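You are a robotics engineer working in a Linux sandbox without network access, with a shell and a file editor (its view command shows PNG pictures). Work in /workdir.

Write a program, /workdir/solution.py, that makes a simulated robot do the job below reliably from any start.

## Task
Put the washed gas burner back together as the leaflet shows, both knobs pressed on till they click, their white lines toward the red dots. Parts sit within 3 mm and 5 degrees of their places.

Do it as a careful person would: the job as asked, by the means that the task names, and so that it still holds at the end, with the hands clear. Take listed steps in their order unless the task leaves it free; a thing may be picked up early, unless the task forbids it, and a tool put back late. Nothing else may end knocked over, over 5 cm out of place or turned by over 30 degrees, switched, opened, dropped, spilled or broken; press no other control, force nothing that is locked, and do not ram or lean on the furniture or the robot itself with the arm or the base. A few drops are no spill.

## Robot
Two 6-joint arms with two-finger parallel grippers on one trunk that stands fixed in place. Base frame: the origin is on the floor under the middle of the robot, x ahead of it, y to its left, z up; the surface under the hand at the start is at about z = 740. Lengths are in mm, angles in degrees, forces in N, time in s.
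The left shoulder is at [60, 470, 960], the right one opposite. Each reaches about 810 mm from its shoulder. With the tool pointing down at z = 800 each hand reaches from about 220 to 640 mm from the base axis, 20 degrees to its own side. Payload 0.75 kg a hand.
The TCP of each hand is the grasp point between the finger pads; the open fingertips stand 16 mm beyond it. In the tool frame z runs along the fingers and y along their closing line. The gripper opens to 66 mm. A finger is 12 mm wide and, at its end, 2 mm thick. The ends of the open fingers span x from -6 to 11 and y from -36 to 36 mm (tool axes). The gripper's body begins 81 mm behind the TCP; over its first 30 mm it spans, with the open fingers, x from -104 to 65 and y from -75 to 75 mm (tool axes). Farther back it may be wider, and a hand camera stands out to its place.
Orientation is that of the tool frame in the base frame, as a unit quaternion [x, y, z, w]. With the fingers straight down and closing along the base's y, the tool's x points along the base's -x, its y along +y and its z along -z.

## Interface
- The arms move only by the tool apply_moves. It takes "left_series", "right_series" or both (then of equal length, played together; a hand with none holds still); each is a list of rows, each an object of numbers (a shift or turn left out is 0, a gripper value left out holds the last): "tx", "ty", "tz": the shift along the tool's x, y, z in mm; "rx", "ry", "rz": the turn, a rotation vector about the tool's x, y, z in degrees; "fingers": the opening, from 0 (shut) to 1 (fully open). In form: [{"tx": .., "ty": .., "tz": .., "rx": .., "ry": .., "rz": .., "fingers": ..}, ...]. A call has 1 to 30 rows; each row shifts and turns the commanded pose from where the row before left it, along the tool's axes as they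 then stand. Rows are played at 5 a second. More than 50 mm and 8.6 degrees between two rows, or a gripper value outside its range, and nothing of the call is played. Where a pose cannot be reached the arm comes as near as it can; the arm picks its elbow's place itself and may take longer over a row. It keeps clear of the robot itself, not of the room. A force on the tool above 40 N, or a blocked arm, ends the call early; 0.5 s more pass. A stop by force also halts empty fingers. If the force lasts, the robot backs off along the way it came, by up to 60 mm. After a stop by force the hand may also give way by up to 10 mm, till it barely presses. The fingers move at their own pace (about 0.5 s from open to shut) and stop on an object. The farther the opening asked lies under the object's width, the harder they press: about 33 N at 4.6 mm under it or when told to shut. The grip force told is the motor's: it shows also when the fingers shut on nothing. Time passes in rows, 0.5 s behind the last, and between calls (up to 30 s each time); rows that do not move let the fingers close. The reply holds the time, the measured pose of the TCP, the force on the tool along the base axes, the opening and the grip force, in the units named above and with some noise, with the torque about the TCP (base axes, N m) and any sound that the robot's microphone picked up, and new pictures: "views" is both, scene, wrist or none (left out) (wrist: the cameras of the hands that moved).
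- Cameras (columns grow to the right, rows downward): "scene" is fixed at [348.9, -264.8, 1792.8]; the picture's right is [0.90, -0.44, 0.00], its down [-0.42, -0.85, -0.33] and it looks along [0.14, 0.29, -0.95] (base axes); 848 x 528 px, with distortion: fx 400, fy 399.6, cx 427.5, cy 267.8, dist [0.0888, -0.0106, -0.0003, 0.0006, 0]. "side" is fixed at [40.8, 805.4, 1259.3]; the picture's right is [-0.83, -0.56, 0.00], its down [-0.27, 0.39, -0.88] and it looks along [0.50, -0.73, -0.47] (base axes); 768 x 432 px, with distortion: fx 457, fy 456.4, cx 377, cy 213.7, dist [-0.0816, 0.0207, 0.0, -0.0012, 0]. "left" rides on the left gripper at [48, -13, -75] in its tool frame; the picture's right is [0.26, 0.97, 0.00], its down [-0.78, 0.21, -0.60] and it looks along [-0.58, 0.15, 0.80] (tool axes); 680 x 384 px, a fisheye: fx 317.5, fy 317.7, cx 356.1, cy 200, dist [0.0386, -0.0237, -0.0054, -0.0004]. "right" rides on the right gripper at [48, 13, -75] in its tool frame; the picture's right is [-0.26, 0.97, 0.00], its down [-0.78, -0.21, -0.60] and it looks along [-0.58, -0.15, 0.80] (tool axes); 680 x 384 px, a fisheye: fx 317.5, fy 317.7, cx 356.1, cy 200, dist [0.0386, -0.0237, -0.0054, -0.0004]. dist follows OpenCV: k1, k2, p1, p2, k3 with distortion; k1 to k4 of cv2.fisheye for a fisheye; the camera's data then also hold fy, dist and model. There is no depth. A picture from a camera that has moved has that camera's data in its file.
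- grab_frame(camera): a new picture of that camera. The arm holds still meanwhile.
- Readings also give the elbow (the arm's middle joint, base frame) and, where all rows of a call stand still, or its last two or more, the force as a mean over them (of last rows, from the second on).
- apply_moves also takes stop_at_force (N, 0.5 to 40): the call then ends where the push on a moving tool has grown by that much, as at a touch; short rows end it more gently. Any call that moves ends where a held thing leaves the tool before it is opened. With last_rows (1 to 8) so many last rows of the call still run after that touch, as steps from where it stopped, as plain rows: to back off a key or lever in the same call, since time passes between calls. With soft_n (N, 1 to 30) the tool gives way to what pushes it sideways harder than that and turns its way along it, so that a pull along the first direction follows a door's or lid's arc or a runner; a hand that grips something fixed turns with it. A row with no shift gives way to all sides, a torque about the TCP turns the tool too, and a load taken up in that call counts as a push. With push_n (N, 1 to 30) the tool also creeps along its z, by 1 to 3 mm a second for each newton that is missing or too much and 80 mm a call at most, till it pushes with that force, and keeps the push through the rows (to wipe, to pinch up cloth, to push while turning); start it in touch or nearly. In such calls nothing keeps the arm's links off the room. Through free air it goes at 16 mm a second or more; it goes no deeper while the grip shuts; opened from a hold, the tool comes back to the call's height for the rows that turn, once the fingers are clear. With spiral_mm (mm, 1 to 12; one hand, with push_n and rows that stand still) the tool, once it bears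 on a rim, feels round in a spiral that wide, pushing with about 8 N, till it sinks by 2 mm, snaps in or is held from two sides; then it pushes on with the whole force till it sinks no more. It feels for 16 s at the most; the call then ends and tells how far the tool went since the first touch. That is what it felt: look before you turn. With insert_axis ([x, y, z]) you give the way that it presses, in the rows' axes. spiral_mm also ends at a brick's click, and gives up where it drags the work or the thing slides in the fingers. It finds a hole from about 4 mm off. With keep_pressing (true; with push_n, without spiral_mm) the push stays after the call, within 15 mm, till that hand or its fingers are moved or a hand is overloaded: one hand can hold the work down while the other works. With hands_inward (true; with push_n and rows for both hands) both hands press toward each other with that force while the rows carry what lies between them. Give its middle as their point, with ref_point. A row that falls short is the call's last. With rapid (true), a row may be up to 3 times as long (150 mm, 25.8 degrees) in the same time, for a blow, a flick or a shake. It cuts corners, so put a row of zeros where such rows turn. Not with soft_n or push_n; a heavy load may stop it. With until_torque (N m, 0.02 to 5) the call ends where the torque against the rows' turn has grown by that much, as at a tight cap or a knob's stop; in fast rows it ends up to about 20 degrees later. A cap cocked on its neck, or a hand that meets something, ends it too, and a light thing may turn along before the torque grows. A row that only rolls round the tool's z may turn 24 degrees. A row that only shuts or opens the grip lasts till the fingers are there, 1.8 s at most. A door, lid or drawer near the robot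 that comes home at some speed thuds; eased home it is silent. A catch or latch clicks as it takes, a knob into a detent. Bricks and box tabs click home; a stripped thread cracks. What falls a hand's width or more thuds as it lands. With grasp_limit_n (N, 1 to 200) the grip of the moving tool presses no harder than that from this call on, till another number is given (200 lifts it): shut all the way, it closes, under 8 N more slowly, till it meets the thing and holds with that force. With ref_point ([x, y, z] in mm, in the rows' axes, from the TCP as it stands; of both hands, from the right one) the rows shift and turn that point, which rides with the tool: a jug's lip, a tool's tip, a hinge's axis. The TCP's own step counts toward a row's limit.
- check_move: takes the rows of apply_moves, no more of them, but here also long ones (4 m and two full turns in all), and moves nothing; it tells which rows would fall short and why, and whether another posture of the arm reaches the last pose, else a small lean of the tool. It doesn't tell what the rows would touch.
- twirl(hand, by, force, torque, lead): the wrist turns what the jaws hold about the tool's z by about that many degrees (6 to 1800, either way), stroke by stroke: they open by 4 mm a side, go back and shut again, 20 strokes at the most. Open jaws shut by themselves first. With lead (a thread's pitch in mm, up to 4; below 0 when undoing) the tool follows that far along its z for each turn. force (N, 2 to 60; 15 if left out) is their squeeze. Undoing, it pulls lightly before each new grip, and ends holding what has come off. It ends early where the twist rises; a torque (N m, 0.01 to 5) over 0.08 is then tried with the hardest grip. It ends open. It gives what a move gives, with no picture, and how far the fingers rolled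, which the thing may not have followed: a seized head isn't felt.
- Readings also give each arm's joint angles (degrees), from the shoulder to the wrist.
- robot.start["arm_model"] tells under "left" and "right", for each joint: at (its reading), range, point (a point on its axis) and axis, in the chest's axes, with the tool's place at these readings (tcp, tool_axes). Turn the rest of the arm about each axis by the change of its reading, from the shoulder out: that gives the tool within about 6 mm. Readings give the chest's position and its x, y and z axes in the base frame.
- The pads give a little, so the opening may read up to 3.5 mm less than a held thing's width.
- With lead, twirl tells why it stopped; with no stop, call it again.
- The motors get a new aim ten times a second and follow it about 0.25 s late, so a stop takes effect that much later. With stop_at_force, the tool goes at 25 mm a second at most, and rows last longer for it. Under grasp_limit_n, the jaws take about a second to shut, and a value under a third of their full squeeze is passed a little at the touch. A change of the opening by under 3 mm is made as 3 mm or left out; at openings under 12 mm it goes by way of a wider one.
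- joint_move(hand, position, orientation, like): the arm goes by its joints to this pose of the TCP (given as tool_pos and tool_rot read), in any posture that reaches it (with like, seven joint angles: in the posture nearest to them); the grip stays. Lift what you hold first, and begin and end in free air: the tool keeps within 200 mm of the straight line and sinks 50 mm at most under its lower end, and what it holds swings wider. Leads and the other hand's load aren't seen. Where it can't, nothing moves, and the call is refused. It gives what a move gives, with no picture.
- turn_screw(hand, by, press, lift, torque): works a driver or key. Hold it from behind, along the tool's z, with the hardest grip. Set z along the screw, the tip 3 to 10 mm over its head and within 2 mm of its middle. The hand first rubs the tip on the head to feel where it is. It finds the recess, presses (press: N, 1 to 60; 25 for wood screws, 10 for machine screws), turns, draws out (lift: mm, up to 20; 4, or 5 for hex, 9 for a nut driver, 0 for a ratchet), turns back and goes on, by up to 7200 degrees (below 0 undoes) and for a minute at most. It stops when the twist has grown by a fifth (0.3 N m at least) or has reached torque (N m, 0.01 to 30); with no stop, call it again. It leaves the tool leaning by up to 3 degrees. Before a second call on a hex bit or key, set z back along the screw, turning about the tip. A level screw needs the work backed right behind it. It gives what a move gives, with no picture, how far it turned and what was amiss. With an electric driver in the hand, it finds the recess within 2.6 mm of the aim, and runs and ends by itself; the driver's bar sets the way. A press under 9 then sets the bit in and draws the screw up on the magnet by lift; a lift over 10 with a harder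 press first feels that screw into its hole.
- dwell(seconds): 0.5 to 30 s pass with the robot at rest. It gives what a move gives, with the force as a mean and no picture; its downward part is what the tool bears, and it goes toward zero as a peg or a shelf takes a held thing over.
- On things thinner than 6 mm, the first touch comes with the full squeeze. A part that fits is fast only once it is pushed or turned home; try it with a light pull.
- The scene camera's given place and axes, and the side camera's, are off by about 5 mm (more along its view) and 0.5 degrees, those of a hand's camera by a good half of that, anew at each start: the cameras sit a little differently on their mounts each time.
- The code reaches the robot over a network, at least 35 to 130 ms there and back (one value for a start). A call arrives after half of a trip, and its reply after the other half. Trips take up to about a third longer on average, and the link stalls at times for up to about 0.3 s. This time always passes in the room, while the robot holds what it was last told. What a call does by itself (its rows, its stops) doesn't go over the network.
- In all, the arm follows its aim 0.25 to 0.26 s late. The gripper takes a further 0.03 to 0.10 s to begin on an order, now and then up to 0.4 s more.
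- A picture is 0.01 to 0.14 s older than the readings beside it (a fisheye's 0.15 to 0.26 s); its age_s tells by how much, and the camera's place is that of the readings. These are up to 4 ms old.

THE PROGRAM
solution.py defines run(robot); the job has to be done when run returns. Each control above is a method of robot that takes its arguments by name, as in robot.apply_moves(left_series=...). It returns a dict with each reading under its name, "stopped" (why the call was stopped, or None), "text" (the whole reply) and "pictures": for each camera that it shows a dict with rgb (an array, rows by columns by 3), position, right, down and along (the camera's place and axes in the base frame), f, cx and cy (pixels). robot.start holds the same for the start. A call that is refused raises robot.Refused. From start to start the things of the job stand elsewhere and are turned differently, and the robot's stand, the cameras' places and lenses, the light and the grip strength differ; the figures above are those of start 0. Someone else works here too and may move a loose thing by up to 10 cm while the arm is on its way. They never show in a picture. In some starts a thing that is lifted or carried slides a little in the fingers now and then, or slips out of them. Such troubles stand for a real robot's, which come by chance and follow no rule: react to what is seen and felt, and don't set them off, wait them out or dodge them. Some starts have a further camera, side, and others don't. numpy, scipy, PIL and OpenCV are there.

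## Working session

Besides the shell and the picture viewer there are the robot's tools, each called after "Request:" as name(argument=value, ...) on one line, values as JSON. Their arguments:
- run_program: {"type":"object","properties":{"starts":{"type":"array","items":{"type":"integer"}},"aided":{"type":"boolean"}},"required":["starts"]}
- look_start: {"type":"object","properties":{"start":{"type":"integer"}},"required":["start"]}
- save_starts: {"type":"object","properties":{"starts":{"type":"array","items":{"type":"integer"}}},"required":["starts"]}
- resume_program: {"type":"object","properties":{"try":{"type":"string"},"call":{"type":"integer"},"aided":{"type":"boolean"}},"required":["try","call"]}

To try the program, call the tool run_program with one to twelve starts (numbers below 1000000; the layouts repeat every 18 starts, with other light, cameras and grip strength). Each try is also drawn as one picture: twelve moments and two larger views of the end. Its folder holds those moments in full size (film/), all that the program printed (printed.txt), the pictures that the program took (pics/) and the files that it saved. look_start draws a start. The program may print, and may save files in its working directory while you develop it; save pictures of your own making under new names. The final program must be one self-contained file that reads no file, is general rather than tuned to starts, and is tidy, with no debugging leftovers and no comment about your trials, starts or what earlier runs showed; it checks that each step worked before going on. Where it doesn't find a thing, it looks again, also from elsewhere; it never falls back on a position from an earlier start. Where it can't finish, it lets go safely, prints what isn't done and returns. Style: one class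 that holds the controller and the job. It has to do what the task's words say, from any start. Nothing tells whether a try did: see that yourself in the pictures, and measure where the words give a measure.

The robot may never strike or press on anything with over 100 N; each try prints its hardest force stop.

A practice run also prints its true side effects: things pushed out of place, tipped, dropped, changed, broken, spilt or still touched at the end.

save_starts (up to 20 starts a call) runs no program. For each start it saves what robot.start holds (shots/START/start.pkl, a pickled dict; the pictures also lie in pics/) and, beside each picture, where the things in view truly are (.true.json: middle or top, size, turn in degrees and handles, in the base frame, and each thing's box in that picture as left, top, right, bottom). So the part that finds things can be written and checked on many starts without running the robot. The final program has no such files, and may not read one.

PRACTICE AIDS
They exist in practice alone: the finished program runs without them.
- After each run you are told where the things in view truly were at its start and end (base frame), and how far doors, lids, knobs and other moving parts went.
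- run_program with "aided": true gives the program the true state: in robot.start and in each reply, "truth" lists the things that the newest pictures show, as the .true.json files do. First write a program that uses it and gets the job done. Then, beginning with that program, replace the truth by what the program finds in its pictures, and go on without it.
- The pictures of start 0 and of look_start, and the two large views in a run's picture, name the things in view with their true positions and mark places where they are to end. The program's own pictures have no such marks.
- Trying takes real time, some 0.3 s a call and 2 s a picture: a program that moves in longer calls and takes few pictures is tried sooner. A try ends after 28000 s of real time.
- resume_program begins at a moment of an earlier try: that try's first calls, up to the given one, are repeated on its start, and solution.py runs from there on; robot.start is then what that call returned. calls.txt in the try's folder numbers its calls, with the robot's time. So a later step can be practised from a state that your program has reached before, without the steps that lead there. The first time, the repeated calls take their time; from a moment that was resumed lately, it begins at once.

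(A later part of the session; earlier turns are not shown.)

```bash
cd /workdir; sed -n 1,400p src/d_job.py
```

```text
# -------------------------------------------------------------------------------------------- job

ROW = ('tx', 'ty', 'tz', 'rx', 'ry', 'rz')
FULL_OPENING = 66.0
DOWN = np.array([0, 0, -1.0])
STRIDE = 3.0           # one step of a slow approach
HOVER = 16             # the gap under a part at the last look before it goes in
REGRASP = 4.0          # what one more grasp costs in a plan
SLANTS = [(0.45, 0.55, 0.7), (0.1, 0.75, 0.65), (0.7, 0.3, 0.65)]   # ways to look at a part
MEETING = shift(380, 0, 1070)   # where a part goes from hand to hand
WORK_WIDTH = 560       # things farther than this to the base's side are someone else's
STANDOFF = 80          # how far from their grasps the hands start and end that
SIDES = {'left': 1, 'right': -1}
PARKED = {'left': shift(290, 620, 1010) @ pointing(30, 0),
          'right': shift(290, -620, 1010) @ pointing(-30, 0)}

# What is calibrated: for each arm six joint offsets and the twist of its camera, then the base.
ARM_SIGMAS = [1, 1, 1, 3, 3, 3, 2.5, 2.5, 4, 0.35, 0.35, 0.35]
BASE_SIGMAS = [25, 25, 0.7, 5]
VIEW_SIGMAS = [0.3, 0.3, 0.3, 0.08, 0.08, 0.08]   # what is left unexplained in each picture

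BODY_POINTS = cloud(BASE_BODY + GAS_INLET, 10)
BASE_POINTS = np.vstack([cloud(BASE, 5), BODY_POINTS[BODY_POINTS[:, 2] > -45]])
RIM_POINTS, HOLDER_POINTS = cloud(TRAY_RIM, 4), cloud(HOLDER)
LEAFLET_POINTS, STAND_POINTS = cloud(LEAFLET, 20), cloud(ROBOT_STAND, 20)

# The leaflet's order: each kind of part with its seat in the base's axes.
STEPS = [(BOWL, np.eye(4)), *((TUBE, at) for at in NOZZLES), (HEAD, shift(0, 0, 12)),
         (RING, shift(0, 0, 47.3)), (CROWN, shift(0, 0, 47.3)), (CAP, shift(0, 0, 66)),
         *((PRONG, at) for at in SOCKETS), *((KNOB, at) for at in SPINDLES)]

# Each kind, how many there are, and the tray (left or right) about which they are sought first.
STOCK = [(BOWL, 1, 0), (HEAD, 1, 0), (TUBE, 2, 0), (KNOB, 2, 0),
         (PRONG, 4, 1), (RING, 1, 1), (CROWN, 1, 1), (CAP, 1, 1)]


class Setback(Exception):
    """A step did not work out."""
    weight = 1


class Halt(Setback):
    """An arm was stopped on its way."""


class DeadEnd(Setback):
    """Trying once more is not likely to help."""
    weight = 4


class BurnerJob:
    """Calibrates both arms on the burner's base, then fits the parts one by one."""

    def __init__(self, robot):
        self.robot = robot
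        self.arms = [self._new_arm(index, name) for index, name in enumerate(SIDES)]
        self.pass_tables, self.done, self.flaws = {}, 0, []
        self._forget()

    def _new_arm(self, index, name):
        start, first = self.robot.start, 12 * index
        arm = Record(index=index, name=name, joint_slots=np.s_[first:first + 6],
                     camera_slots=np.s_[first + 6:first + 12], bias=np.zeros(6), held=None,
                     adrift=False)
        self._read(arm, start)
        arm.command = arm.joints
        arm.mount = between(forward(name, arm.joints), camera_pose(start['pictures'][name]))
        return arm

    def _forget(self):
        """Starts over with no calibration and nothing found."""
        self.state = np.r_[np.zeros(24), 500, 0, PLATE, 0]
        self.cov = np.diag(np.array(2 * ARM_SIGMAS + BASE_SIGMAS, float) ** 2)
        self.prior, self.views, self.scene_fix = None, [], np.eye(4)
        self.trays, self.leaflet, self.parts = [], None, []

    # ---------------------------------------------------------------------------------- the robot

    @staticmethod
    def _read(arm, reply):
        """Takes over the readings; the joint angles are sharpened by the tool's finer one."""
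        arm.angles = list(reply[arm.name + '_joint angles'])
        joints = np.delete(arm.angles, 2) * JOINT_SIGNS[arm.name]
        rates = jacobian(arm.name, joints)
        miss = reply[arm.name + '_tool_pos'] - forward(arm.name, joints)[:3, 3]
        arm.joints = joints + rates.T @ np.linalg.solve(rates @ rates.T + 6 * np.eye(3), miss)
        arm.opening = reply[arm.name + '_opening']
        arm.push = reply[arm.name + '_contact_force'][2]

    def _tool(self, arm, joints=None):
        joints = arm.joints if joints is None else joints
        return forward(arm.name, joints + self.state[arm.joint_slots])

    def _joints(self, arm, tool):
        return backward(arm.name, tool) - self.state[arm.joint_slots]

    def _mount(self, arm):
        return arm.mount @ twist(self.state[arm.camera_slots])

    def _miss(self, arm, goal, point):
        """How far a point that rides with the tool is from where the tool's goal puts it."""
        return (goal - self._tool(arm))[:3] @ np.r_[point, 1]

    def _play(self, arm, commands, opening=None, rest=1):
        """Sends the arm through these joint commands and minds what it holds."""
        path = [arm.command]
        for command in commands:
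            step = untwist(between(*forward(arm.name, np.array([path[-1], command]))))
            pieces = int(max(np.linalg.norm(step[:3]) / 46, np.linalg.norm(step[3:]) / 8)) + 1
            path += list(np.linspace(path[-1], command, pieces + 1)[1:])
        poses = forward(arm.name, np.array(path + [path[-1]] * rest))
        rows = [dict(zip(ROW, step)) for step in untwist(between(poses[:-1], poses[1:])).tolist()]
        if opening is not None:
            rows[len(commands) // 3]['fingers'] = float(np.clip(opening / FULL_OPENING, 0, 1))
        for first in range(0, len(rows), 30):
            try:
                reply = self.robot.apply_moves(**{arm.name + '_series': rows[first:first + 30]})
            except self.robot.Refused as refusal:
                arm.command, arm.adrift = arm.joints, True
                raise Setback(f'a move of the {arm.name} arm was refused ({refusal})') from None
            self._read(arm, reply)
            halted = reply['stopped'] or 'out of reach' in reply['text']
            arm.command, arm.adrift = arm.joints if halted else path[-1], arm.adrift or halted
            self._mind_load(arm, reply)
            if halted:
                short = untwist(between(forward(arm.name, arm.joints), poses[-1]))
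                if reply['stopped'] or (np.abs(short) > (25, 25, 25, 6, 6, 6)).any():
                    raise Halt(f'the {arm.name} arm was halted ({reply["stopped"] or "reach"})')
                break

    def _mind_load(self, arm, reply):
        part = arm.held
        if part:
            part.pose = self._tool(arm) @ part.grip
            part.clicked |= part.kind is KNOB and 'snap' in reply['text']
            if arm.opening < 0.4 * part.hold.width or 'left the tool' in (reply['stopped'] or ''):
                arm.held, part.dropped, part.known = None, True, False
                part.pose = self._grounded(part.kind, part.pose)
                raise Setback(f'the {part.kind.name} slipped out of the hand')

    def _follow(self, arm, path, opening=None):
        """Moves along a path of joint angles, each command led ahead by the joint's lag.

        What is left of the lag at the end goes into the arm's bias for the next moves.
        """
        path = np.vstack([arm.joints, path])
        steps = untwist(between(*(forward(arm.name, ends) for ends in (path[:-1], path[1:]))))
        length = np.r_[0, np.cumsum(np.maximum(np.linalg.norm(steps[:, :3], axis=1) / 36,
                                               np.linalg.norm(steps[:, 3:], axis=1) / 7) + 1e-9)]
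        eased = 1 - np.cos(np.linspace(0, np.pi, int(1.57 * length[-1] + 0.8) + 2))
        path = np.array([np.interp(eased / 2 * length[-1], length, q) for q in path.T]).T
        sags, plays = lags(arm.name, path)
        lead, way, turned_at, commands = arm.command - path[0] - sags[0], np.zeros(6), path[0], []
        for k in range(1, len(path)):
            ahead = path[min(k + 2, len(path) - 1)] - path[k - 1]
            turning = (np.abs(ahead) > 0.025) & (np.sign(ahead) != way)
            turned_at = np.where(turning, path[k - 1], turned_at)
            way = np.where(turning, np.sign(ahead), way)
            lead = np.where(way, arm.bias + way * plays[k], lead)
            commands += [path[n] + sags[n] + lead for n in range(k - (k == 1), k + 1)]
        self._play(arm, commands, opening)
        say('   move', arm.name, len(commands), 'miss', (self._tool(arm) - self._tool(arm, path[-1]))[:3, 3], 'dq', arm.joints - path[-1], 'mid', arm.bias)  #D
        if arm.adrift:
            self._command(arm, commands[-1])
        else:
            slid = (arm.joints - turned_at) * way > 0.3
            arm.bias = arm.bias + 0.4 * slid * np.clip(path[-1] - arm.joints, -0.6, 0.6)

    def _command(self, arm, joints):
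        """Sets the command outright, which makes it known exactly again."""
        goal = forward(arm.name, joints)
        spin = Rotation.from_matrix(goal[:3, :3]).as_quat()
        try:
            reply = self.robot.joint_move(hand=arm.name, position=goal[:3, 3].tolist(),
                                          orientation=spin.tolist(), like=arm.angles)
        except self.robot.Refused:
            return
        self._read(arm, reply)
        arm.command, arm.adrift = arm.joints if reply['stopped'] else joints, False
        self._mind_load(arm, reply)

    def _straight(self, arm, joints, goal):
        """Joint angles along the straight way from a posture to a tool pose, within their range."""
        start = self._tool(arm, joints)
        tools = start @ twist(np.linspace(0, 1, 9)[1:, None] * untwist(between(start, goal)))
        path = np.unwrap(np.vstack([joints, self._joints(arm, tools)]), period=360, axis=0)
        return np.clip(path, LOWEST_JOINTS - 4, HIGHEST_JOINTS + 2)

    def _move(self, arm, goal):
        self._follow(arm, self._straight(arm, arm.joints, goal)[1:])

    def _creep(self, arm, goal, point, way, force=lambda ahead: 7):
        """Moves a point that rides with the tool along a line to its goal, in corrected steps.

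        It ends at a click, or where something holds it back with the force that is allowed at
        that distance from the goal. Returns the way that the point took.
        """
        tool, misses, stalled = self._tool(arm), [self._miss(arm, goal, point)], 0.0
        sag, play = lags(arm.name, arm.joints)
        pace = self._joints(arm, shift(STRIDE * way) @ tool) - arm.joints
        sense = np.sign(pace) * (np.abs(pace) > 0.04) * (0, 1, 1, 0, 0, 0)
        loose = sense * (arm.joints + sag + arm.bias - arm.command) + 0.75 * play
        command = arm.command + sense * np.maximum(loose, 0)
        for _ in range(50):
            ahead = misses[-1] @ way
            if ahead < 0.9 or arm.held and arm.held.clicked:
                break
            stride = np.clip(ahead, 1.5, STRIDE)
            step = stride * way + 0.45 * (misses[-1] - ahead * way) * (stalled < 6)
            command = backward(arm.name, shift(step) @ forward(arm.name, command))
            try:
                self._play(arm, [command], rest=0)
            except Halt:
                stalled = np.inf
            misses.append(self._miss(arm, goal, point))
            stalled = max(stalled + stride - 1.5 * (ahead - misses[-1] @ way), 0)
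            say('   creep', -misses[-1], 'stalled', float(stalled), 'push', arm.push)  #D
            limit = force(misses[-1] @ way)
            if stalled > 6 + 1.5 * limit or stalled > 2 and arm.push > limit:
                break
        return -np.array(misses)

    def _raised(self, arm, tool, height):
        """The tool pose lifted to a height, and drawn in as far as its reach then asks."""
        lifted = shift(0, 0, max(height - tool[2, 3], 0)) @ tool
        wrist = lifted[:3, 3] - HAND_LENGTH * lifted[:3, 2] - SHOULDERS[arm.name]
        excess = np.hypot(*wrist[:2]) - np.sqrt(max(597 ** 2 - wrist[2] ** 2, 0))
        return shift(*-unit(wrist[:2]) * max(excess, 0), 0) @ lifted

    def _travel(self, arm, goal, opening=None):
        """Goes up, across and down to a tool pose, high enough to clear everything."""
        start, points = self._tool(arm), self._obstacles(arm.held)
        load = arm.held and (arm.held.grip, arm.held.kind.low, arm.held.kind.high)
        wide = max(arm.opening, opening or 0)
        best = None
        for lift in (0, 25, 50, 80, 120, 170):
            height = max(start[2, 3], goal[2, 3]) + lift
            up = self._straight(arm, arm.joints, self._raised(arm, start, height))
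            down = self._straight(arm, self._joints(arm, goal), self._raised(arm, goal, height))
            across = np.linspace(up[-1], down[-1], 24)
            tools = self._tool(arm, across)
            gap = np.minimum(clearance(tools, points, 0, wide, load), self._headroom(tools, wide))
            if best is None or gap.min() > best + 3:
                best, path = gap.min(), np.vstack([up[1:], across, down[-2::-1]])
            if best > 25:
                break
        self._follow(arm, path, opening)

    def _park(self, *arms):
        """Takes the arms out of the way."""
        for arm in arms:
            goal = PARKED[arm.name]
            if np.linalg.norm((forward(arm.name, arm.joints) - goal)[:3, 3]) > 40:
                arm.adrift = arm.adrift or not arm.held
                self._travel(arm, self._tool(arm, backward(arm.name, goal)),
                             None if arm.held else FULL_OPENING)

    def _other(self, arm):
        return self.arms[1 - arm.index]

    def _holder(self, part):
        return next((arm for arm in self.arms if arm.held is part), None)

    # ----------------------------------------------------------------------------------- the room

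    @property
    def base(self):
        return shift(self.state[24:27]) @ turn('z', self.state[27])

    @property
    def holders(self):
        return [part.home for part in self.parts if part.kind is PRONG]

    def _floor(self, points):
        """The height of what lies under each point: the plate, a tray or the table."""
        heights = np.full(points.shape[:-1], TABLE)
        for pose, mesh, top in [*((tray, TRAY[0], TRAY_FLOOR) for tray in self.trays),
                                (self.base, BASE_BODY[0], PLATE)]:
            own = apply(np.linalg.inv(pose), points)[..., :2]
            inside = (own > mesh.points.min(0)[:2]) & (own < mesh.points.max(0)[:2])
            heights[inside.all(-1)] = top
        return heights + self.state[26] - PLATE

    def _grounded(self, kind, pose):
        """The pose moved up or down till the part rests on what lies under it."""
        points = apply(pose, kind.skin.data)
        return shift(0, 0, self._floor(points.mean(0)[None])[0] - points[:, 2].min()) @ pose

    def _headroom(self, tools, opening):
        """How far the hand stays above the floor; the fingertips may come 8 mm closer."""
        corners = apply(tools, hand_corners(opening))
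        heights = corners[..., 2] - self._floor(corners)
        heights[:, -4:] += 8 * (heights[:, -4:] > 0.8)
        return heights.min(1)

    def _obstacles(self, part=None, pose=None):
        """Points on all that is in the way but the part and, at a pose, what seats it there."""
        others = [other for other in self.parts if other is not part]
        seats = np.vstack([apply(self.base, BASE_POINTS),
                           *(apply(holder, HOLDER_POINTS) for holder in self.holders),
                           *(apply(other.pose, other.kind.points) for other in others
                             if other.seat is not None)])
        if pose is not None:
            gaps, _ = part.kind.skin.query(apply(np.linalg.inv(pose), seats), distance_upper_bound=6)
            seats = seats[gaps > 5]
        clouds = [STAND_POINTS, seats, *(apply(tray, RIM_POINTS) for tray in self.trays),
                  *(apply(other.pose, other.kind.points) for other in others if other.seat is None)]
        if self.leaflet is not None:
            clouds.append(apply(self.leaflet, LEAFLET_POINTS))
        return np.vstack(clouds)

    def _screens(self, thing=None):
        """The shapes that may hide a thing, or the base if no thing is named."""
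        screens = [(part.kind.shape[:1], part.pose) for part in self.parts
                   if part is not thing and part.known]
        if thing is not None:
            screens += [(BASE_BODY + BASE[:5], self.base), *((HOLDER, at) for at in self.holders)]
        return screens

    # ------------------------------------------------------------------------------------ looking

    def _look(self, arm):
        shot = self.robot.grab_frame(camera=arm.name)['pictures'][arm.name]
        picture = develop(shot, self._tool(arm) @ self._mount(arm))
        mask_fingers(picture, self._mount(arm), arm.opening)
        picture.arm, picture.joints = arm, arm.joints
        return picture

    def _overview(self):
        self._park(*self.arms)
        shot = self.robot.grab_frame(camera='scene')['pictures']['scene']
        return develop(shot, self.scene_fix @ camera_pose(shot))

    def _viewpoints(self, arm, target, distance, margin=22, aim=0):
        """Tool poses from which the hand's camera faces a point, and how awkward each is."""
        turns = np.array([pointing(yaw, lean) for yaw in range(0, 360, 20)
                          for lean in (-35, -20, -5, 10, 25, 40)])
        sights = (turns @ self._mount(arm) @ turn('x', aim))[:, :3]
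        tools = shift(target - distance * sights[..., 2] - sights[..., 3]) @ turns
        costs = strain(self._joints(arm, tools))
        gaps = np.minimum(clearance(tools, self._obstacles(), 0, FULL_OPENING),
                          self._headroom(tools, FULL_OPENING))
        return tools, np.where(gaps > margin, costs, np.inf)

    def _look_at(self, part, pose, sight, wide=False):
        """A picture of a part at a pose, by the hand that best looks along a way in its axes."""
        pose, aim = pose @ shift(part.kind.middle), 12 if wide else 18
        distance = 290 if wide else 160 + 0.6 * (part.kind.high - part.kind.low).max()
        choices = []
        for arm in self.arms:
            tools, costs = self._viewpoints(arm, pose[:3, 3], distance, aim=aim)
            sights = (between(pose, tools) @ self._mount(arm) @ turn('x', aim))[:, :3, 2]
            costs += 4 * np.linalg.norm(np.abs(sights) - sight, axis=1)
            costs += np.abs(self._joints(arm, tools) - arm.joints)[:, 5] / 150
            costs += np.linalg.norm(pose[:3, 3] - SHOULDERS[arm.name]) / 50
            choices.append((np.inf if arm.held else costs.min(), arm, tools[costs.argmin()]))
        cost, arm, tool = min(choices, key=lambda choice: choice[0])
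        if cost == np.inf:
            return None
        self._park(self._other(arm))
        self._travel(arm, tool, FULL_OPENING)
        return self._look(arm)

    def _base_views(self, arm, joints):
        """The base's pose in a camera's axes, and how it changes with the calibrated values."""
        states = self.state + 1e-3 * np.vstack([np.zeros(28), np.eye(28)])
        cameras = (forward(arm.name, joints + states[:, arm.joint_slots]) @ arm.mount
                   @ twist(states[:, arm.camera_slots]))
        views = between(cameras, shift(states[:, 24:27]) @ turn('z', states[:, 27]))
        return views[0], untwist(between(views[0], views[1:])).T / 1e-3

    def _measure_base(self, picture, search=0):
        """Measures the base in a hand's picture and refines the calibration with it.

        Returns the base's pose as this picture shows it, or None where it does not show it.
        """
        view, rates = self._base_views(picture.arm, picture.joints)
        noise = spread(VIEW_SIGMAS, np.linalg.inv(view))
        cov, start, screens = rates @ self.cov @ rates.T + noise, None, self._screens()
        if search:
            stances = shift(0, 0, self.state[26]) @ turn('z', self.state[27] + np.arange(-9, 10, 3))
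            places = scan(picture, BASE, stances, self.state[24:26], (search, search), 4, 1)
            if not places:
                return None
            start = match_marks(picture, BASE, self.base, cov, places[0][1], screens)
        result = fit(picture, BASE, self.base, cov, start, screens, (3, 2, 1.5))
        say('base', picture.arm.name, result.quality, result.count, untwist(between(self.base, result.pose)))  #D
        if result.quality < 0.5 or result.count < (120 if search else 25):
            return None
        soften = np.linalg.inv(np.eye(6) + result.info @ noise)
        seen = between(picture.pose, result.pose)
        self.views.append(Record(arm=picture.arm, joints=picture.joints, seen=seen,
                                 info=soften @ result.info, pull=soften @ result.pull))
        self._adjust()
        picture.pose = self._tool(picture.arm, picture.joints) @ self._mount(picture.arm)
        return picture.pose @ seen

    def _adjust(self):
        """Solves for the calibration that best explains all views of the base."""
        first, weight = self.prior
```

```bash
cd /workdir; sed -n 400,740p src/d_job.py
```

```text
        first, weight = self.prior
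        for _ in range(3):
            info, pull = weight.copy(), weight @ (first - self.state)
            for view in self.views:
                expected, rates = self._base_views(view.arm, view.joints)
                info += rates.T @ view.info @ rates
                pull += rates.T @ (view.info @ untwist(between(expected, view.seen)) + view.pull)
            step = np.linalg.solve(info, pull)
            self.state = self.state + step
            if np.abs(step).max() < 0.3:
                break
        self.cov = np.linalg.inv(info)

    def _calibrate(self, arm):
        """Looks at the base from well-spread orientations of the hand."""
        self._park(self._other(arm))
        used, good = [], 0
        for attempt in range(14):
            target = apply(self.base, np.array([(-55., 0, 0)]))[0]
            distance = (200, 250)[attempt % 2] if good else 270
            tools, costs = self._viewpoints(arm, target, distance, 25 if good > 1 else 45)
            if used:
                apart = [np.linalg.norm(untwist(between(tool, tools))[:, 3:], axis=1) for tool in used]
                costs -= np.minimum(np.min(apart, 0), 90) / 15
            if costs.min() < np.inf:
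                used.append(tools[costs.argmin()])
                with suppress(Setback):
                    self._travel(arm, used[-1], FULL_OPENING)
                    good += self._measure_base(self._look(arm), 70 if good < 4 else 0) is not None
            if good == 7:
                return
        raise Setback(f'the {arm.name} camera does not find the base')

    def _adopt(self, part, result, picture):
        """Takes over a fit. A round part keeps its spin, unless it is a knob and shows its line."""
        spin = 0 if part.kind is PRONG else -heading(between(part.pose, result.pose))
        part.pose, part.cov = result.pose @ turn('z', spin), result.cov
        if part.kind is KNOB:
            spin = read_line(picture, part.pose, self._screens(part))
            part.pose, part.line_seen = part.pose @ turn('z', spin or 0), spin is not None

    def _measure(self, part, picture):
        """Refines a resting part's pose with a picture. Returns how well it shows there, or 0."""
        cov = part.cov + spread([1.5, 1.5, 0.5, 0.2, 0.2, 1], level_axes(part.kind, part.pose))
        result = hunt(picture, part.kind.shape, part.pose, cov, self._screens(part))
        say('measure', part.kind.name, result.quality, result.count, result.pose[:3, 3], heading(result.pose), float(tilt(result.pose)), (result.pose - part.pose)[:3, 3])  #D
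        if result.quality < 0.5 or result.count < 20:
            return 0
        self._adopt(part, result, picture)
        if self._blind(part) and tilt(part.pose) < 30:
            return 0
        share = result.count / len(outline(picture, part.kind.shape, part.pose).points)
        return result.quality * min(0.4 + 0.7 * share, 1)

    def _measure_held(self, arm, picture):
        """Measures how the part sits in the hand; it is taken to have slid only where it shows."""
        part, tool = arm.held, self._tool(arm)
        kind, screens = part.kind, self._screens(part)
        pad, sway = np.linalg.inv(part.grip) @ PAD, 6 if kind in (BOWL, RING) else 1.5
        part.pose, part.cov = tool @ part.grip, spread([1, 0.7, 1, sway / 2, 1.5, sway / 2], pad)
        best = steady = fit(picture, kind.shape, part.pose, part.cov, None, screens)
        for scale in (1, 2.5):
            cov = spread([2 * scale, 0.8, 2 * scale, sway, 6 * scale, sway], pad)
            cov += spread([0, 0, 3 * scale, 0, 0, 0], np.linalg.inv(part.pose))
            slid = hunt(picture, kind.shape, part.pose, cov, screens)
            if slid.quality > best.quality + 0.1 * scale and slid.count > 0.6 * best.count:
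                best = slid
            if best.quality > 0.65:
                break
        say('held', steady.quality, best.quality, best.count, untwist(between(part.pose, best.pose)), 'opening', arm.opening)  #D
        if best.quality > 0.5 and best.count > 20:
            self._adopt(part, best, picture)
            part.grip = between(tool, part.pose)
            row = part.grasp // len(kind.spins)
            likeness = (part.grip @ kind.grasps[row])[:, :3, :3].trace(0, 1, 2)
            part.grasp = row * len(kind.spins) + likeness.argmax()

    def _measure_placed(self, part, seat, picture):
        """Measures a part that was let go on its seat. Returns whether the picture shows it."""
        kind = part.kind
        self._measure_base(picture)
        place, screens = self.base @ seat, self._screens(part)
        if kind is not PRONG:
            place = place @ turn('z', heading(between(place, part.pose)))
        play = spread([0.8, 0.8, 0.6, 1.5, 2.5, 1] if kind is PRONG else [1, 1, 0.7, 1, 1, 1])
        part.pose, part.cov = place @ shift(0, 0, 1.5), spread([4, 4, 5, 5, 5, 5])
        best = steady = hunt(picture, kind.shape, place, play, screens)
        astray = hunt(picture, kind.shape, part.pose, part.cov, screens)
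        if astray.quality > best.quality + 0.15 and astray.count > 0.6 * best.count:
            best = astray
        say('placed', kind.name, steady.quality, best.quality, best.count, untwist(between(place, best.pose)))  #D
        shown = best.quality > 0.55 and best.count > 20
        if shown:
            self._adopt(part, best, picture)
        return shown

    def _sits(self, part, seat, slack=3.5):
        """Whether the part, as last measured, is on its seat; one that is cocked stands proud."""
        off, points = between(self.base @ seat, part.pose), part.kind.points
        rise = (apply(off, points) - points)[:, 2].max()
        say('sits', float(rise), off[:3, 3], float(tilt(off)), heading(off))  #D
        return (rise < slack and np.hypot(*off[:2, 3]) < 6 and tilt(off) < 2.5 + slack
                and (part.kind not in KEYED or abs(heading(off)) < 1 + slack)
                and (part.kind is not KNOB or part.line_seen and part.clicked))

    def _confirm(self, part, seat, picture=None):
        """Whether a part that was let go sits; where a picture leaves doubt, it looks again."""
        views = (self._look_at(part, self.base @ seat, sight) for sight in SLANTS)
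        for picture in filter(None, chain([picture], views)):
            if self._measure_placed(part, seat, picture) and self._sits(part, seat):
                part.seat = seat
                return True
        return False

    # ------------------------------------------------------------------------------------ finding

    def _find_base(self, picture):
        stances = shift(0, 0, PLATE) @ turn('z', np.arange(-20, 21, 5))
        _, pose = scan(picture, BASE, stances, (500, 0), (220, 280), 4, 1)[0]
        pose = fit(picture, BASE, pose, spread([5, 5, 0.01, 0.01, 0.01, 4]), reaches=(3, 2, 1.5)).pose
        self.state[24:] = *pose[:3, 3], heading(pose)
        self.prior = self.state.copy(), np.linalg.inv(self.cov)

    def _find_fixtures(self, picture):
        x, y = self.state[24:26]
        stances = shift(0, 0, TABLE) @ turn('z', np.arange(-15, 16, 3))
        self.trays = []
        for side in (1, -1):
            _, pose = scan(picture, TRAY, stances, (x - 20, y + side * 310), (130, 120), 5, 1)[0]
            self.trays.append(fit(picture, TRAY, pose, spread([8, 8, 0.1, 0.1, 0.1, 2]),
                                  others=[(BASE_BODY, self.base)]).pose)
        stances = shift(0, 0, TABLE + 2) @ turn('z', np.arange(-24, 25, 3))
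        merit, pose = scan(picture, LEAFLET, stances, (x + 230, y), (80, 200), 8, 1)[0]
        self.leaflet = pose if merit > 0.4 else shift(x + 190, y, TABLE)

    def _sightings(self, part, picture, centre, extent, count):
        """Likely poses of a part within a rectangle, best first; known things are passed over."""
        kind, places = part.kind, []
        for other in self.parts:
            if other.known and other is not part:
                picture = without(picture, apply(other.pose, other.kind.points))
        for level in (TRAY_FLOOR, PLATE)[:1 + part.dropped]:
            for stances in [kind.upright, *kind.fallen * part.dropped]:
                shape = kind.marks if stances is kind.upright else kind.shape
                found = scan(picture, shape, shift(0, 0, level) @ stances, centre, extent, 3, 9)
                places += [(merit, level, pose) for merit, pose in found]
        poses = [self._grounded(kind, pose)
                 for _, level, pose in sorted(places, key=lambda place: -place[0])
                 if abs(self._floor(middle(kind, pose)[None])[0] - level) < 10
                 and self._vacant(part, pose)]
        return poses[:count]

    def _vacant(self, part, pose):
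        """Whether a part could be at a pose, as nothing else is known to be there."""
        taken = [(apply(self.base, GAS_INLET[0].points).mean(0), 45),
                 *((middle(other.kind, other.pose), 15)
                   for other in self.parts if other is not part and other.known)]
        spot = middle(part.kind, pose)
        return (abs(spot[1] - self.state[25]) < WORK_WIDTH
                and all(np.linalg.norm((spot - at)[:2]) > room for at, room in taken))

    def _survey(self, picture):
        """Takes a first guess at each part's place from the scene camera."""
        for kind, count, tray in STOCK:
            centre = self.trays[tray][:2, 3] + (50, 0)
            for _ in range(count):
                part = Record(kind=kind, seat=None, known=True, dropped=False, touched=False,
                              inspected=False, clicked=False, line_seen=False,
                              spurned=np.zeros((2, kind.grasps.size // 16)))
                poses = self._sightings(part, picture, centre, (230, 200), 1)
                self._suppose(part, poses[0] if poses else self.trays[tray])
                part.home = part.pose
                self.parts.append(part)

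    @staticmethod
    def _suppose(part, pose, propped=False):
        """Gives a part a rough pose. A prong in its holder hangs a little to its arm's side."""
        sigmas = [5, 5, 0.7, 0.3, 0.3, 8]
        if propped:
            pose, sigmas = shift(0, 0, 5) @ pose, [5, 5, 6, 10, 10, 10]
        elif part.kind is PRONG and tilt(pose) < 1:
            pose, sigmas = pose @ shift(0, 0, 0.4) @ turn('y', -2.3), [5, 5, 0.7, 1, 1, 8]
        elif part.kind is CAP or tilt(pose) > 1:
            sigmas = [5, 5, 0.7, 2, 2, 8]
        part.pose, part.cov = pose, spread(sigmas, level_axes(part.kind, pose))

    def _seek(self, part, pictures, centre, extent):
        """Gives a part the pose about a place that the pictures bear out best, if there is one."""
        best, part.known = (0.68, part.pose, part.cov), False
        poses = [pose for picture in pictures
                 for pose in self._sightings(part, picture, centre, (extent, extent), 5)]
        for pose, propped in product(poses + [part.pose] * part.dropped, range(1 + part.dropped)):
            self._suppose(part, pose, propped)
            scores, spots = zip(*((self._measure(part, picture), middle(part.kind, part.pose))
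                                  for picture in pictures))
            discord = max(np.linalg.norm(spots[-1] - spots[0]) - 2.5, 0)
            score = np.mean(scores) - 0.015 * discord - 0.08 * propped - 0.03 * (tilt(pose) > 1)
            if score > best[0] and self._vacant(part, part.pose):
                best, part.known = (score, part.pose, part.cov), True
        _, part.pose, part.cov = best
        say('sought', part.kind.name, part.known, best[0], middle(part.kind, part.pose), part.pose[:3, 2])  #D

    def _take_stock(self, picture, centre, wanted):
        """Measures the tray and the loose parts about a place, and seeks those that have gone."""
        nearest = int(np.argmin([np.linalg.norm(tray[:2, 3] - centre) for tray in self.trays]))
        for sigma in (10, 45):
            cov = spread([sigma, sigma, 0.3, 0.1, 0.1, 1.5])
            result = hunt(picture, TRAY, self.trays[nearest], cov, self._screens(TRAY))
            say('tray', result.quality, result.count, (result.pose - self.trays[nearest])[:2, 3])  #D
            if result.quality > 0.6 + sigma / 200 and result.count > 70:
                self.trays[nearest] = result.pose
                break
        near = [part for part in self.parts if part.seat is None and part is not wanted
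                and np.linalg.norm(part.pose[:2, 3] - centre) < 110]
        near = [wanted, *(part for part in near if self._in_view(part, picture))]
        for part in near:
            part.known = (part.known or not part.dropped) and self._measure(part, picture) > 0
        for part in near:
            if not part.known:
                part.dropped |= wanted.dropped
                self._seek(part, [picture], centre, 130)
            part.inspected |= part.known
            if part.known and not part.touched and tilt(part.pose) < 8:
                standing = shift(part.pose[:3, 3]) @ turn('z', heading(part.pose))
                part.home = self._grounded(part.kind, standing)

    def _in_view(self, part, picture):
        """Whether the picture would show enough of a part at its pose to measure it."""
        points = outline(picture, part.kind.shape, part.pose, 3, self._screens(part)).points
        uv = project(picture, apply(between(picture.pose, part.pose), points))
        return pixel(picture.free, uv).sum() > 28

    def _places(self, part):
        """Where to look for a part: where it was, where the scene camera suggests, then all over."""
        yield part.pose
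        centre = self.state[24:26]
        for _ in range(1 if part.dropped else 2):
            poses = self._sightings(part, self._overview(), centre, (330, WORK_WIDTH), 20)
            for _ in range(4):
                if poses:
                    yield poses[0]
                    poses = [pose for pose in poses if np.hypot(*(pose - poses[0])[:2, 3]) > 60]
            part.dropped = True
        for y, x in product((150, 300, 450, 0, -150, -300, -450), (340, 500, 660)):
            yield self._grounded(part.kind, shift(x, centre[1] + y, 0))

    def _locate(self, part):
        """Finds a part with a hand's camera, and measures it and what stands around it.

        How a dropped part lies is settled by two close looks, from above and from aslant.
        """
        kind = part.kind
        for pose in self._places(part):
            for attempt in range(3):
                wide, centre = part.dropped and not attempt, middle(kind, pose)[:2]
                standing = kind is PRONG and tilt(pose) < 20 and not part.dropped
                picture = self._look_at(part, pose, SLANTS[0] if standing else np.abs(pose[2, :3]),
                                        wide)
                if picture is None:
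                    break
                self._take_stock(picture, centre, part)
                if not part.known:
                    break
                pose, found = part.pose, middle(kind, part.pose)[:2]
                if np.linalg.norm(found - centre) < 45 and not wide:
                    if part.dropped:
                        pictures = filter(None, [picture, self._look_at(part, pose, SLANTS[0])])
                        self._seek(part, list(pictures), found, 24)
                    if part.known:
                        part.dropped = False
                        return
        raise DeadEnd(f'the {kind.name} is nowhere to be seen')

    # ----------------------------------------------------------------------------------- planning

    def _handling(self, part, grasps, pose, lift, graze=0):
        """For each arm, the cost of each grasp of a part at a pose from which it is lifted.

        At a high cost the hand may graze its surroundings so deeply.
        """
        kind, points = part.kind, self._obstacles(part, pose)
        points = points[np.linalg.norm(points - pose[:3, 3], axis=1) < 280]
        tools = pose @ grasps
        backs = shift([[(0, 0, -hold.approach)] for hold in kind.holds])
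        stages = np.array([tools, tools @ backs, shift(0, 0, lift) @ tools])
        costs = np.array([strain(self._joints(arm, stages)).max(0) for arm in self.arms])
        costs += (tilt(tools @ OVER) / 50) ** 2
        for row, hold in enumerate(kind.holds):
            headroom = self._headroom(tools[row], hold.opening) + 3
            costs[:, row, headroom < 0.5] = np.inf
            which = costs[:, row].min(0) < np.inf
            if which.any():
                gaps = np.min([clearance(stage[row, which], points, hold.width, hold.opening)
                               for stage in stages] + [headroom[which]], 0)
                crowding = 4 * ramp(gaps, 16, 2.5) ** 2 + 10 * np.maximum(2.5 - gaps, 0)
                costs[:, row, which] += np.where(gaps > 0.5 - graze, crowding, np.inf)
        return costs

    def _station(self, part, pose, lift=HOVER):
        """What it costs each arm with each grasp to bring a part to a pose, and to take it again.

        A round part may arrive at any spin, so a held one gets the spin that suits its hand.
        """
        kind, grasps, arm = part.kind, part.kind.grasps.copy(), self._holder(part)
        if arm:
            row, column = divmod(part.grasp, len(kind.spins))
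            grasps[row] = kind.spins @ np.linalg.inv(part.grip @ kind.spins[column])
        taking = putting = self._handling(part, grasps, pose, lift)
        if kind not in KEYED:
            putting = np.broadcast_to(taking.min(2, keepdims=True), taking.shape)
            if arm:
                pose = pose @ kind.spins[taking[arm.index, row].argmin()] @ kind.spins[column].T
        return Record(pose=pose, taking=taking.reshape(2, -1), putting=putting.reshape(2, -1))

    def _rests(self, part):
        """The stations at which a part can be set down, on the emptiest spot of each tray."""
        kind, around = part.kind, cKDTree(self._obstacles(part)[:, :2])
        grid = np.array(list(product(range(-120, 121, 15), range(-90, 91, 15), [0])))
        stances = [] if kind is PRONG else list(turn('z', range(0, 360 if kind is KNOB else 1, 45)))
        if kind in (TUBE, PRONG):
            stances += [stance for fallen in kind.fallen[:2] for stance in fallen[::2]]
        poses = [part.home] if kind is PRONG else []
        for tray in self.trays:
            gaps = around.query(apply(tray, grid)[:, :2])[0] - (kind.high - kind.low).max() / 2
            best = np.argmax(np.minimum(gaps, 55) - np.linalg.norm(grid, axis=1) / 8)
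            if gaps[best] > 5:
                spot = tray @ shift(grid[best])
                poses += [self._grounded(kind, spot @ stance) for stance in stances]
        return [self._station(part, pose) for pose in poses]

    @staticmethod
    def _standoff(arm, tools, back=STANDOFF):
        return shift(0, SIDES[arm.name] * 60, 0) @ tools @ shift(0, 0, -back)

    def _pass_table(self, kind):
        """For each left and right grasp, the cost of holding a part with both, and its pose then."""
        if kind.name not in self.pass_tables:
            grasps = kind.grasps.reshape(-1, 4, 4)
            poses = np.tile(MEETING, (1500, 1, 1))
            poses[:, :3, :3] = Rotation.random(len(poses), random_state=0).as_matrix()
            poses = poses @ shift(-kind.middle)
```

```bash
cd /workdir; sed -n 740,1060p src/d_job.py; cat src/e_run.py
```

```text
            poses = poses @ shift(-kind.middle)
            left, right = (np.array([self._meeting_strain(arm, poses @ grasp) for grasp in grasps])
                           for arm in self.arms)
            best = np.array([(row + right).argmin(1) for row in left])
            costs = np.take_along_axis(left, best, 1) + np.take_along_axis(right, best.T, 1).T
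            gaps = np.zeros(costs.shape)
            for k, grasp in enumerate(grasps):
                hold = kind.holds[k // len(kind.spins)]
                hand = apply(grasp, hand_points(hold.width + 6))
                others = np.flatnonzero((costs[k] < np.inf) | (costs[:, k] < np.inf))
                rows = others // len(kind.spins)
                for width, opening in {(other.width, other.opening) for other in kind.holds}:
                    some = others[[kind.holds[row].width == width for row in rows]]
                    if len(some):
                        gaps[k, some] = np.min([
                            clearance(grasps[some] @ shift(0, 0, -back), hand, width, opening)
                            for back in (0, 40)], 0)
            gaps = np.minimum(gaps, gaps.T)
            costs += np.where(gaps > 6, 4 * ramp(gaps, 25, 6) ** 2, np.inf)
            self.pass_tables[kind.name] = Record(costs=costs, poses=poses, best=best)
        return self.pass_tables[kind.name]

    def _meeting_strain(self, arm, tools):
        """How awkward it is to hold a part for the other hand; each has to keep to its side."""
        costs = np.full(len(tools), np.inf, np.float32)
        fair = (tools[:, 1, 2] * SIDES[arm.name] < -0.35) & (tools[:, 2, 2] < 0.2)
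        stages = np.array([tools[fair], self._standoff(arm, tools[fair])])
        costs[fair] = strain(self._joints(arm, stages)).max(0) / 2
        return costs

    def _plan(self, part, seat):
        """The next move on the cheapest way to a seat: to pick, put, pass or set down the part."""
        kind, arm = part.kind, self._holder(part)
        tolls, risks = (np.repeat(column, len(kind.spins)) + part.spurned
                        for column in zip(*((hold.toll, hold.risk) for hold in kind.holds)))
        if not arm:
            poses = [part.pose, part.pose @ OTHER_END][:1 + (kind is TUBE and tilt(part.pose) > 45)]
            picking = [self._handling(part, kind.grasps, pose, 35, 3).reshape(2, -1) + risks
                       for pose in poses]
        goal = self._station(part, self.base @ seat, kind.entry + HOVER)
        rests, passing = [], np.full((1, 1), np.inf)
        for effort, bearable in enumerate((9, 9 if kind is PRONG else 35, np.inf)):
            if effort == 1 and kind is not PRONG:
                rests = self._rests(part)
            if effort == 2:
                passing = self._pass_table(kind).costs
            onward = goal.putting + tolls
            for _ in range(4 if rests else 3):
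                taking = onward + risks
                passes = np.array([passing + taking[1], passing.T + taking[0]])
                options = np.array(np.broadcast_arrays(
                    goal.putting + tolls, passes.min(2) + REGRASP,
                    *(rest.putting + (rest.taking + taking).min() + REGRASP for rest in rests)))
                onward = options.min(0)
            if arm:
                choices = options[:, arm.index, part.grasp]
                choices[0] = np.inf if self._blind(part) else choices[0]
            cost = (choices if arm else picking + onward).min()
            if cost < bearable:
                break
        else:
            raise DeadEnd(f'no grasp takes the {kind.name} to its place')
        if not arm:
            end, hand, grasp = np.unravel_index((picking + onward).argmin(), np.shape(picking))
            return Record(act=self._pick, arm=self.arms[hand], grasp=grasp, pose=poses[end],
                          cost=cost)
        choice = choices.argmin()
        if choice == 1:
            grasp, table = passes[arm.index, part.grasp].argmin(), self._pass_table(kind)
            pose = table.poses[table.best[(part.grasp, grasp)[::SIDES[arm.name]]]]
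            return Record(act=self._pass, arm=self._other(arm), grasp=grasp, pose=pose, cost=cost)
        act, station = (self._set_down, rests[choice - 2]) if choice else (self._put, goal)
        return Record(act=act, arm=arm, grasp=part.grasp, pose=station.pose, cost=cost)

    def _spurn(self, part, move):
        """Makes the grasp of a move that went wrong, and those like it, dearer in later plans."""
        grasps = part.kind.grasps.reshape(-1, 4, 4)
        apart = untwist(between(grasps[move.grasp], grasps)) / (15, 15, 15, 25, 25, 25)
        part.spurned[move.arm.index] += 4 * np.exp(-np.sum(apart ** 2, 1))

    def _choose(self, kind, seat):
        """The loose part of a kind that is left on the plate, or else the easiest to fit."""
        def cost(part):
            try:
                return self._plan(part, seat).cost
            except Setback:
                return np.inf

        loose = [part for part in self.parts if part.kind is kind and part.seat is None]
        for part in loose:
            if part.dropped:
                self._locate(part)
        loose = [part for part in loose if middle(kind, part.pose)[2] > PLATE] or loose
        return min(loose, key=cost) if len(loose) > 1 else loose[0]

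    # ----------------------------------------------------------------------------------- handling

    def _close_on(self, arm, part, grasp):
        """Brings the open fingers from before a part to one of its grasps and shuts them."""
        kind = part.kind
        hold = kind.holds[grasp // len(kind.spins)]
        goal = part.pose @ kind.grasps.reshape(-1, 4, 4)[grasp]
        self._move(arm, shift(0, 0, 2) @ goal @ shift(0, 0, 10 - hold.approach))
        miss = self._creep(arm, goal, PAD[:3, 3], goal[:3, 2])[-1] @ goal[:3, :3]
        closed = np.hypot(*miss[:2]) < 4.5 and -4.5 < miss[2] < 7
        if closed:
            self._play(arm, [], 0, rest=3)
            closed = max(hold.width - 4.5, 0.4 * hold.width) < arm.opening < hold.width + 2.5
            say('closed', arm.opening, hold.width)  #D
        if not closed:
            self._withdraw(arm, hold, hold.approach)
            raise Setback(f'the fingers did not close on the {kind.name}')
        slip = untwist(between(self._tool(arm), goal)) * (1, 0, 1, 0, 1, 0)
        part.grip = twist(slip) @ between(goal, part.pose)
        part.grasp, part.hold, part.touched, arm.held = grasp, hold, True, part

    def _withdraw(self, arm, hold, distance):
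        """Eases off, opens the fingers and draws them straight back."""
        arm.held = None
        with suppress(Halt):
            self._play(arm, [arm.joints + lags(arm.name, arm.joints)[0] + arm.bias])
        self._play(arm, [], hold.opening, rest=2)
        self._move(arm, self._tool(arm) @ shift(0, 0, -distance))

    def _pick(self, part, move):
        arm, kind = move.arm, part.kind
        row, column = divmod(move.grasp, len(kind.spins))
        hold, part.pose = kind.holds[row], move.pose
        self._park(self._other(arm))
        goal = part.pose @ kind.grasps[row, column] @ shift(0, 0, -hold.approach)
        self._travel(arm, goal, hold.opening)
        if not self._measure(part, self._look(arm)):
            raise Setback(f'the {kind.name} is no longer where it was')
        if (np.linalg.norm(untwist(between(move.pose, part.pose)).reshape(2, 3), axis=1) > 7).any():
            return
        self._close_on(arm, part, move.grasp)
        start = self._tool(arm)
        if tilt(part.pose) < 20 and (kind is PRONG or part.pose[2, 3] > PLATE - 10):
            self._creep(arm, shift(0, 0, 18) @ start, part.grip[:3, 3], -DOWN)
        self._move(arm, shift(0, 0, 35) @ start)
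        self._measure_held(arm, self._look(arm))

    def _pass(self, part, move):
        taker, giver, kind = move.arm, self._other(move.arm), part.kind
        self._travel(giver, move.pose @ np.linalg.inv(part.grip))
        self._measure_held(giver, self._look(giver))
        row, column = divmod(move.grasp, len(kind.spins))
        goal, hold = part.pose @ kind.grasps[row, column], part.hold
        self._travel(taker, self._standoff(taker, goal), kind.holds[row].opening)
        leaver = taker
        try:
            self._move(taker, goal @ shift(0, 0, -max(kind.holds[row].approach, 45)))
            picture = self._look(taker)
            mask_fingers(picture, between(self._tool(giver), picture.pose), giver.opening)
            part.pose = self._tool(giver) @ part.grip
            part.cov = spread([3, 3, 3, 2, 2, 2], shift(kind.middle))
            self._measure(part, picture)
            self._close_on(taker, part, move.grasp)
            giver.held, leaver = None, giver
            self._withdraw(giver, hold, STANDOFF)
        finally:
            self._move(leaver, self._standoff(leaver, self._tool(leaver), 10))
            self._park(leaver)
        self._measure_held(taker, self._look(taker))

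    def _set_down(self, part, move):
        arm = move.arm
        self._travel(arm, shift(0, 0, HOVER) @ move.pose @ np.linalg.inv(part.grip))
        self._measure_held(arm, self._look(arm))
        goal = shift(DOWN) @ move.pose @ np.linalg.inv(part.grip)
        self._creep(arm, goal, part.grip[:3, 3], DOWN, lambda ahead: 5)
        self._withdraw(arm, part.hold, part.hold.approach)
        self._suppose(part, move.pose)
        self._locate(part)

    def _put(self, part, move):
        """Lowers the part into its seat; where it bears on a rim, lifts it and tries close by."""
        arm, kind, planned = move.arm, part.kind, part.grip
        seat, hover, misses = between(self.base, move.pose), kind.entry + HOVER, []

        def force(ahead):
            guided = 4 < ahead < kind.guided - kind.release
            return 5.5 if not guided else 30 if kind is KNOB else 10

        self._travel(arm, shift(0, 0, hover) @ move.pose @ np.linalg.inv(part.grip))
        while not part.clicked:
            if len(misses) == 10:
                raise Setback(f'the {kind.name} does not go in')
            place = self._sight(arm) @ seat
            if np.linalg.norm(untwist(between(planned, part.grip))[3:]) > 7 or self._blind(part):
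                return
            doubt = 2 * place[:2, :3] @ part.cov[:3, :3] @ place[:2, :3].T + np.eye(2)
            aim = likeliest(doubt * (1 + 0.3 * len(misses)), misses)
            goal = shift(*aim, 0) @ place @ np.linalg.inv(part.grip)
            self._move(arm, shift(0, 0, hover) @ goal)
            goal = shift(0, 0, kind.release) @ goal
            track = self._creep(arm, goal, part.grip[:3, 3], DOWN, force)
            height = track[-1, 2] + kind.release
            say('inserted', len(misses), aim, untwist(between(place, part.pose)), part.clicked)  #D
            if part.clicked or kind is not KNOB and height < kind.guided:
                self._sight(arm)
                if part.clicked or self._sits(part, seat, kind.guided):
                    break
            misses.append(aim + track[np.argmax(track[:, 2] < track[-1, 2] + 2), :2])
            with suppress(Halt):
                self._move(arm, shift(0, 0, hover - height) @ self._tool(arm))
        self._withdraw(arm, part.hold, part.hold.approach)
        if not self._confirm(part, seat, self._look(arm)):
            raise Setback(f'the {kind.name} is not seen on its seat')

    @staticmethod
    def _blind(part):
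        """Whether the part is a knob whose white line did not show at the last look."""
        return part.kind is KNOB and not part.line_seen

    def _sight(self, arm):
        """Measures the base and the held part in one picture. Returns the base's pose in it."""
        picture = self._look(arm)
        base = self._measure_base(picture)
        self._measure_held(arm, picture)
        return self.base if base is None else base

    # -------------------------------------------------------------------------------- the whole job

    def _prepare(self):
        """Finds everything from afar, calibrates both arms, then inspects the parts from close by."""
        self._forget()
        picture = self._overview()
        self._find_base(picture)
        self._find_fixtures(picture)
        self._survey(picture)
        seen = self.base
        for arm in self.arms[::-1]:
            self._calibrate(arm)
        say('state', self.state)  #D
        fix = self.scene_fix = self.base @ np.linalg.inv(seen)
        self.trays, self.leaflet = [fix @ pose for pose in self.trays], fix @ self.leaflet
        for part in self.parts:
            part.pose, part.home = fix @ part.pose, fix @ part.home
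        for part in self.parts:
            with suppress(Setback):
                if not part.inspected:
                    self._locate(part)
        checkpoint(self, 'prepared')  #D

    def _fit_part(self, kind, seat):
        """Brings a part of a kind to a seat, and starts afresh after each setback."""
        patience = 12
        while True:
            part, move = next((arm.held for arm in self.arms if arm.held), None), None
            try:
                if part is None:
                    part = self._choose(kind, seat)
                    self._locate(part)
                    if part.touched and self._sits(part, seat, kind.guided):
                        self._confirm(part, seat)
                for moves_left in range(12, -1, -1):
                    if part.clicked and part.seat is None:
                        self._give_up_on(part, seat)
                    if part.seat is not None:
                        return
                    if not moves_left:
                        raise Setback(f'the {kind.name} keeps shifting in the hand')
                    move = self._plan(part, seat)
                    say('MOVE', kind.name, move.act.__name__, move.arm.name, move.cost, move.grasp, tilt(kind.grasps.reshape(-1, 4, 4)[move.grasp] @ turn('x', 180)), 'q', move.arm.joints)  #D
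                    move.act(part, move)
            except Setback as setback:
                say('SETBACK', setback)  #D
                patience -= setback.weight
                if patience <= 0:
                    raise
                if move is not None:
                    self._spurn(part, move)

    def _give_up_on(self, part, seat):
        """Leaves a knob as it is: once it has clicked, it can't be pulled off to try again."""
        arm = self._holder(part)
        if arm:
            self._withdraw(arm, part.hold, part.hold.approach)
        part.seat = seat
        self.flaws.append('a knob has clicked on, but it is not seen to point at its red dot')

    def _assemble(self):
        """Fits the parts in their order, then makes sure that the loose ones on top still sit."""
        for kind, seat in STEPS[self.done:]:
            self._fit_part(kind, seat)
            self.done += 1
            checkpoint(self, self.done - 1)  #D
        for part in self.parts:
            if part.kind in (CAP, PRONG):
                seat, part.seat = part.seat, None
                if not self._confirm(part, seat):
                    self._fit_part(part.kind, seat)

    def _clear_away(self):
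        """Sets down whatever is still held, and takes the hands away."""
        for arm in self.arms:
            part = arm.held
            with suppress(Setback):
                if part:
                    rest = min(self._rests(part), key=lambda at: at.putting[arm.index, part.grasp])
                    self._set_down(part, Record(arm=arm, pose=rest.pose))
        for arm in 2 * self.arms:
            with suppress(Setback):
                self._park(arm)

    def run(self):
        try:
            try:
                self._prepare()
            except Setback:
                self._prepare()
            self._assemble()
        except Setback as setback:
            left = [part.kind.name for part in self.parts if part.seat is None]
            self.flaws.append(f'{setback}; not fitted: {", ".join(left) or "any part"}')
        self._clear_away()
        print(f'Not done: {"; ".join(self.flaws)}.' if self.flaws else 'The burner is assembled.')
def run(robot):
    BurnerJob(robot).run()
```

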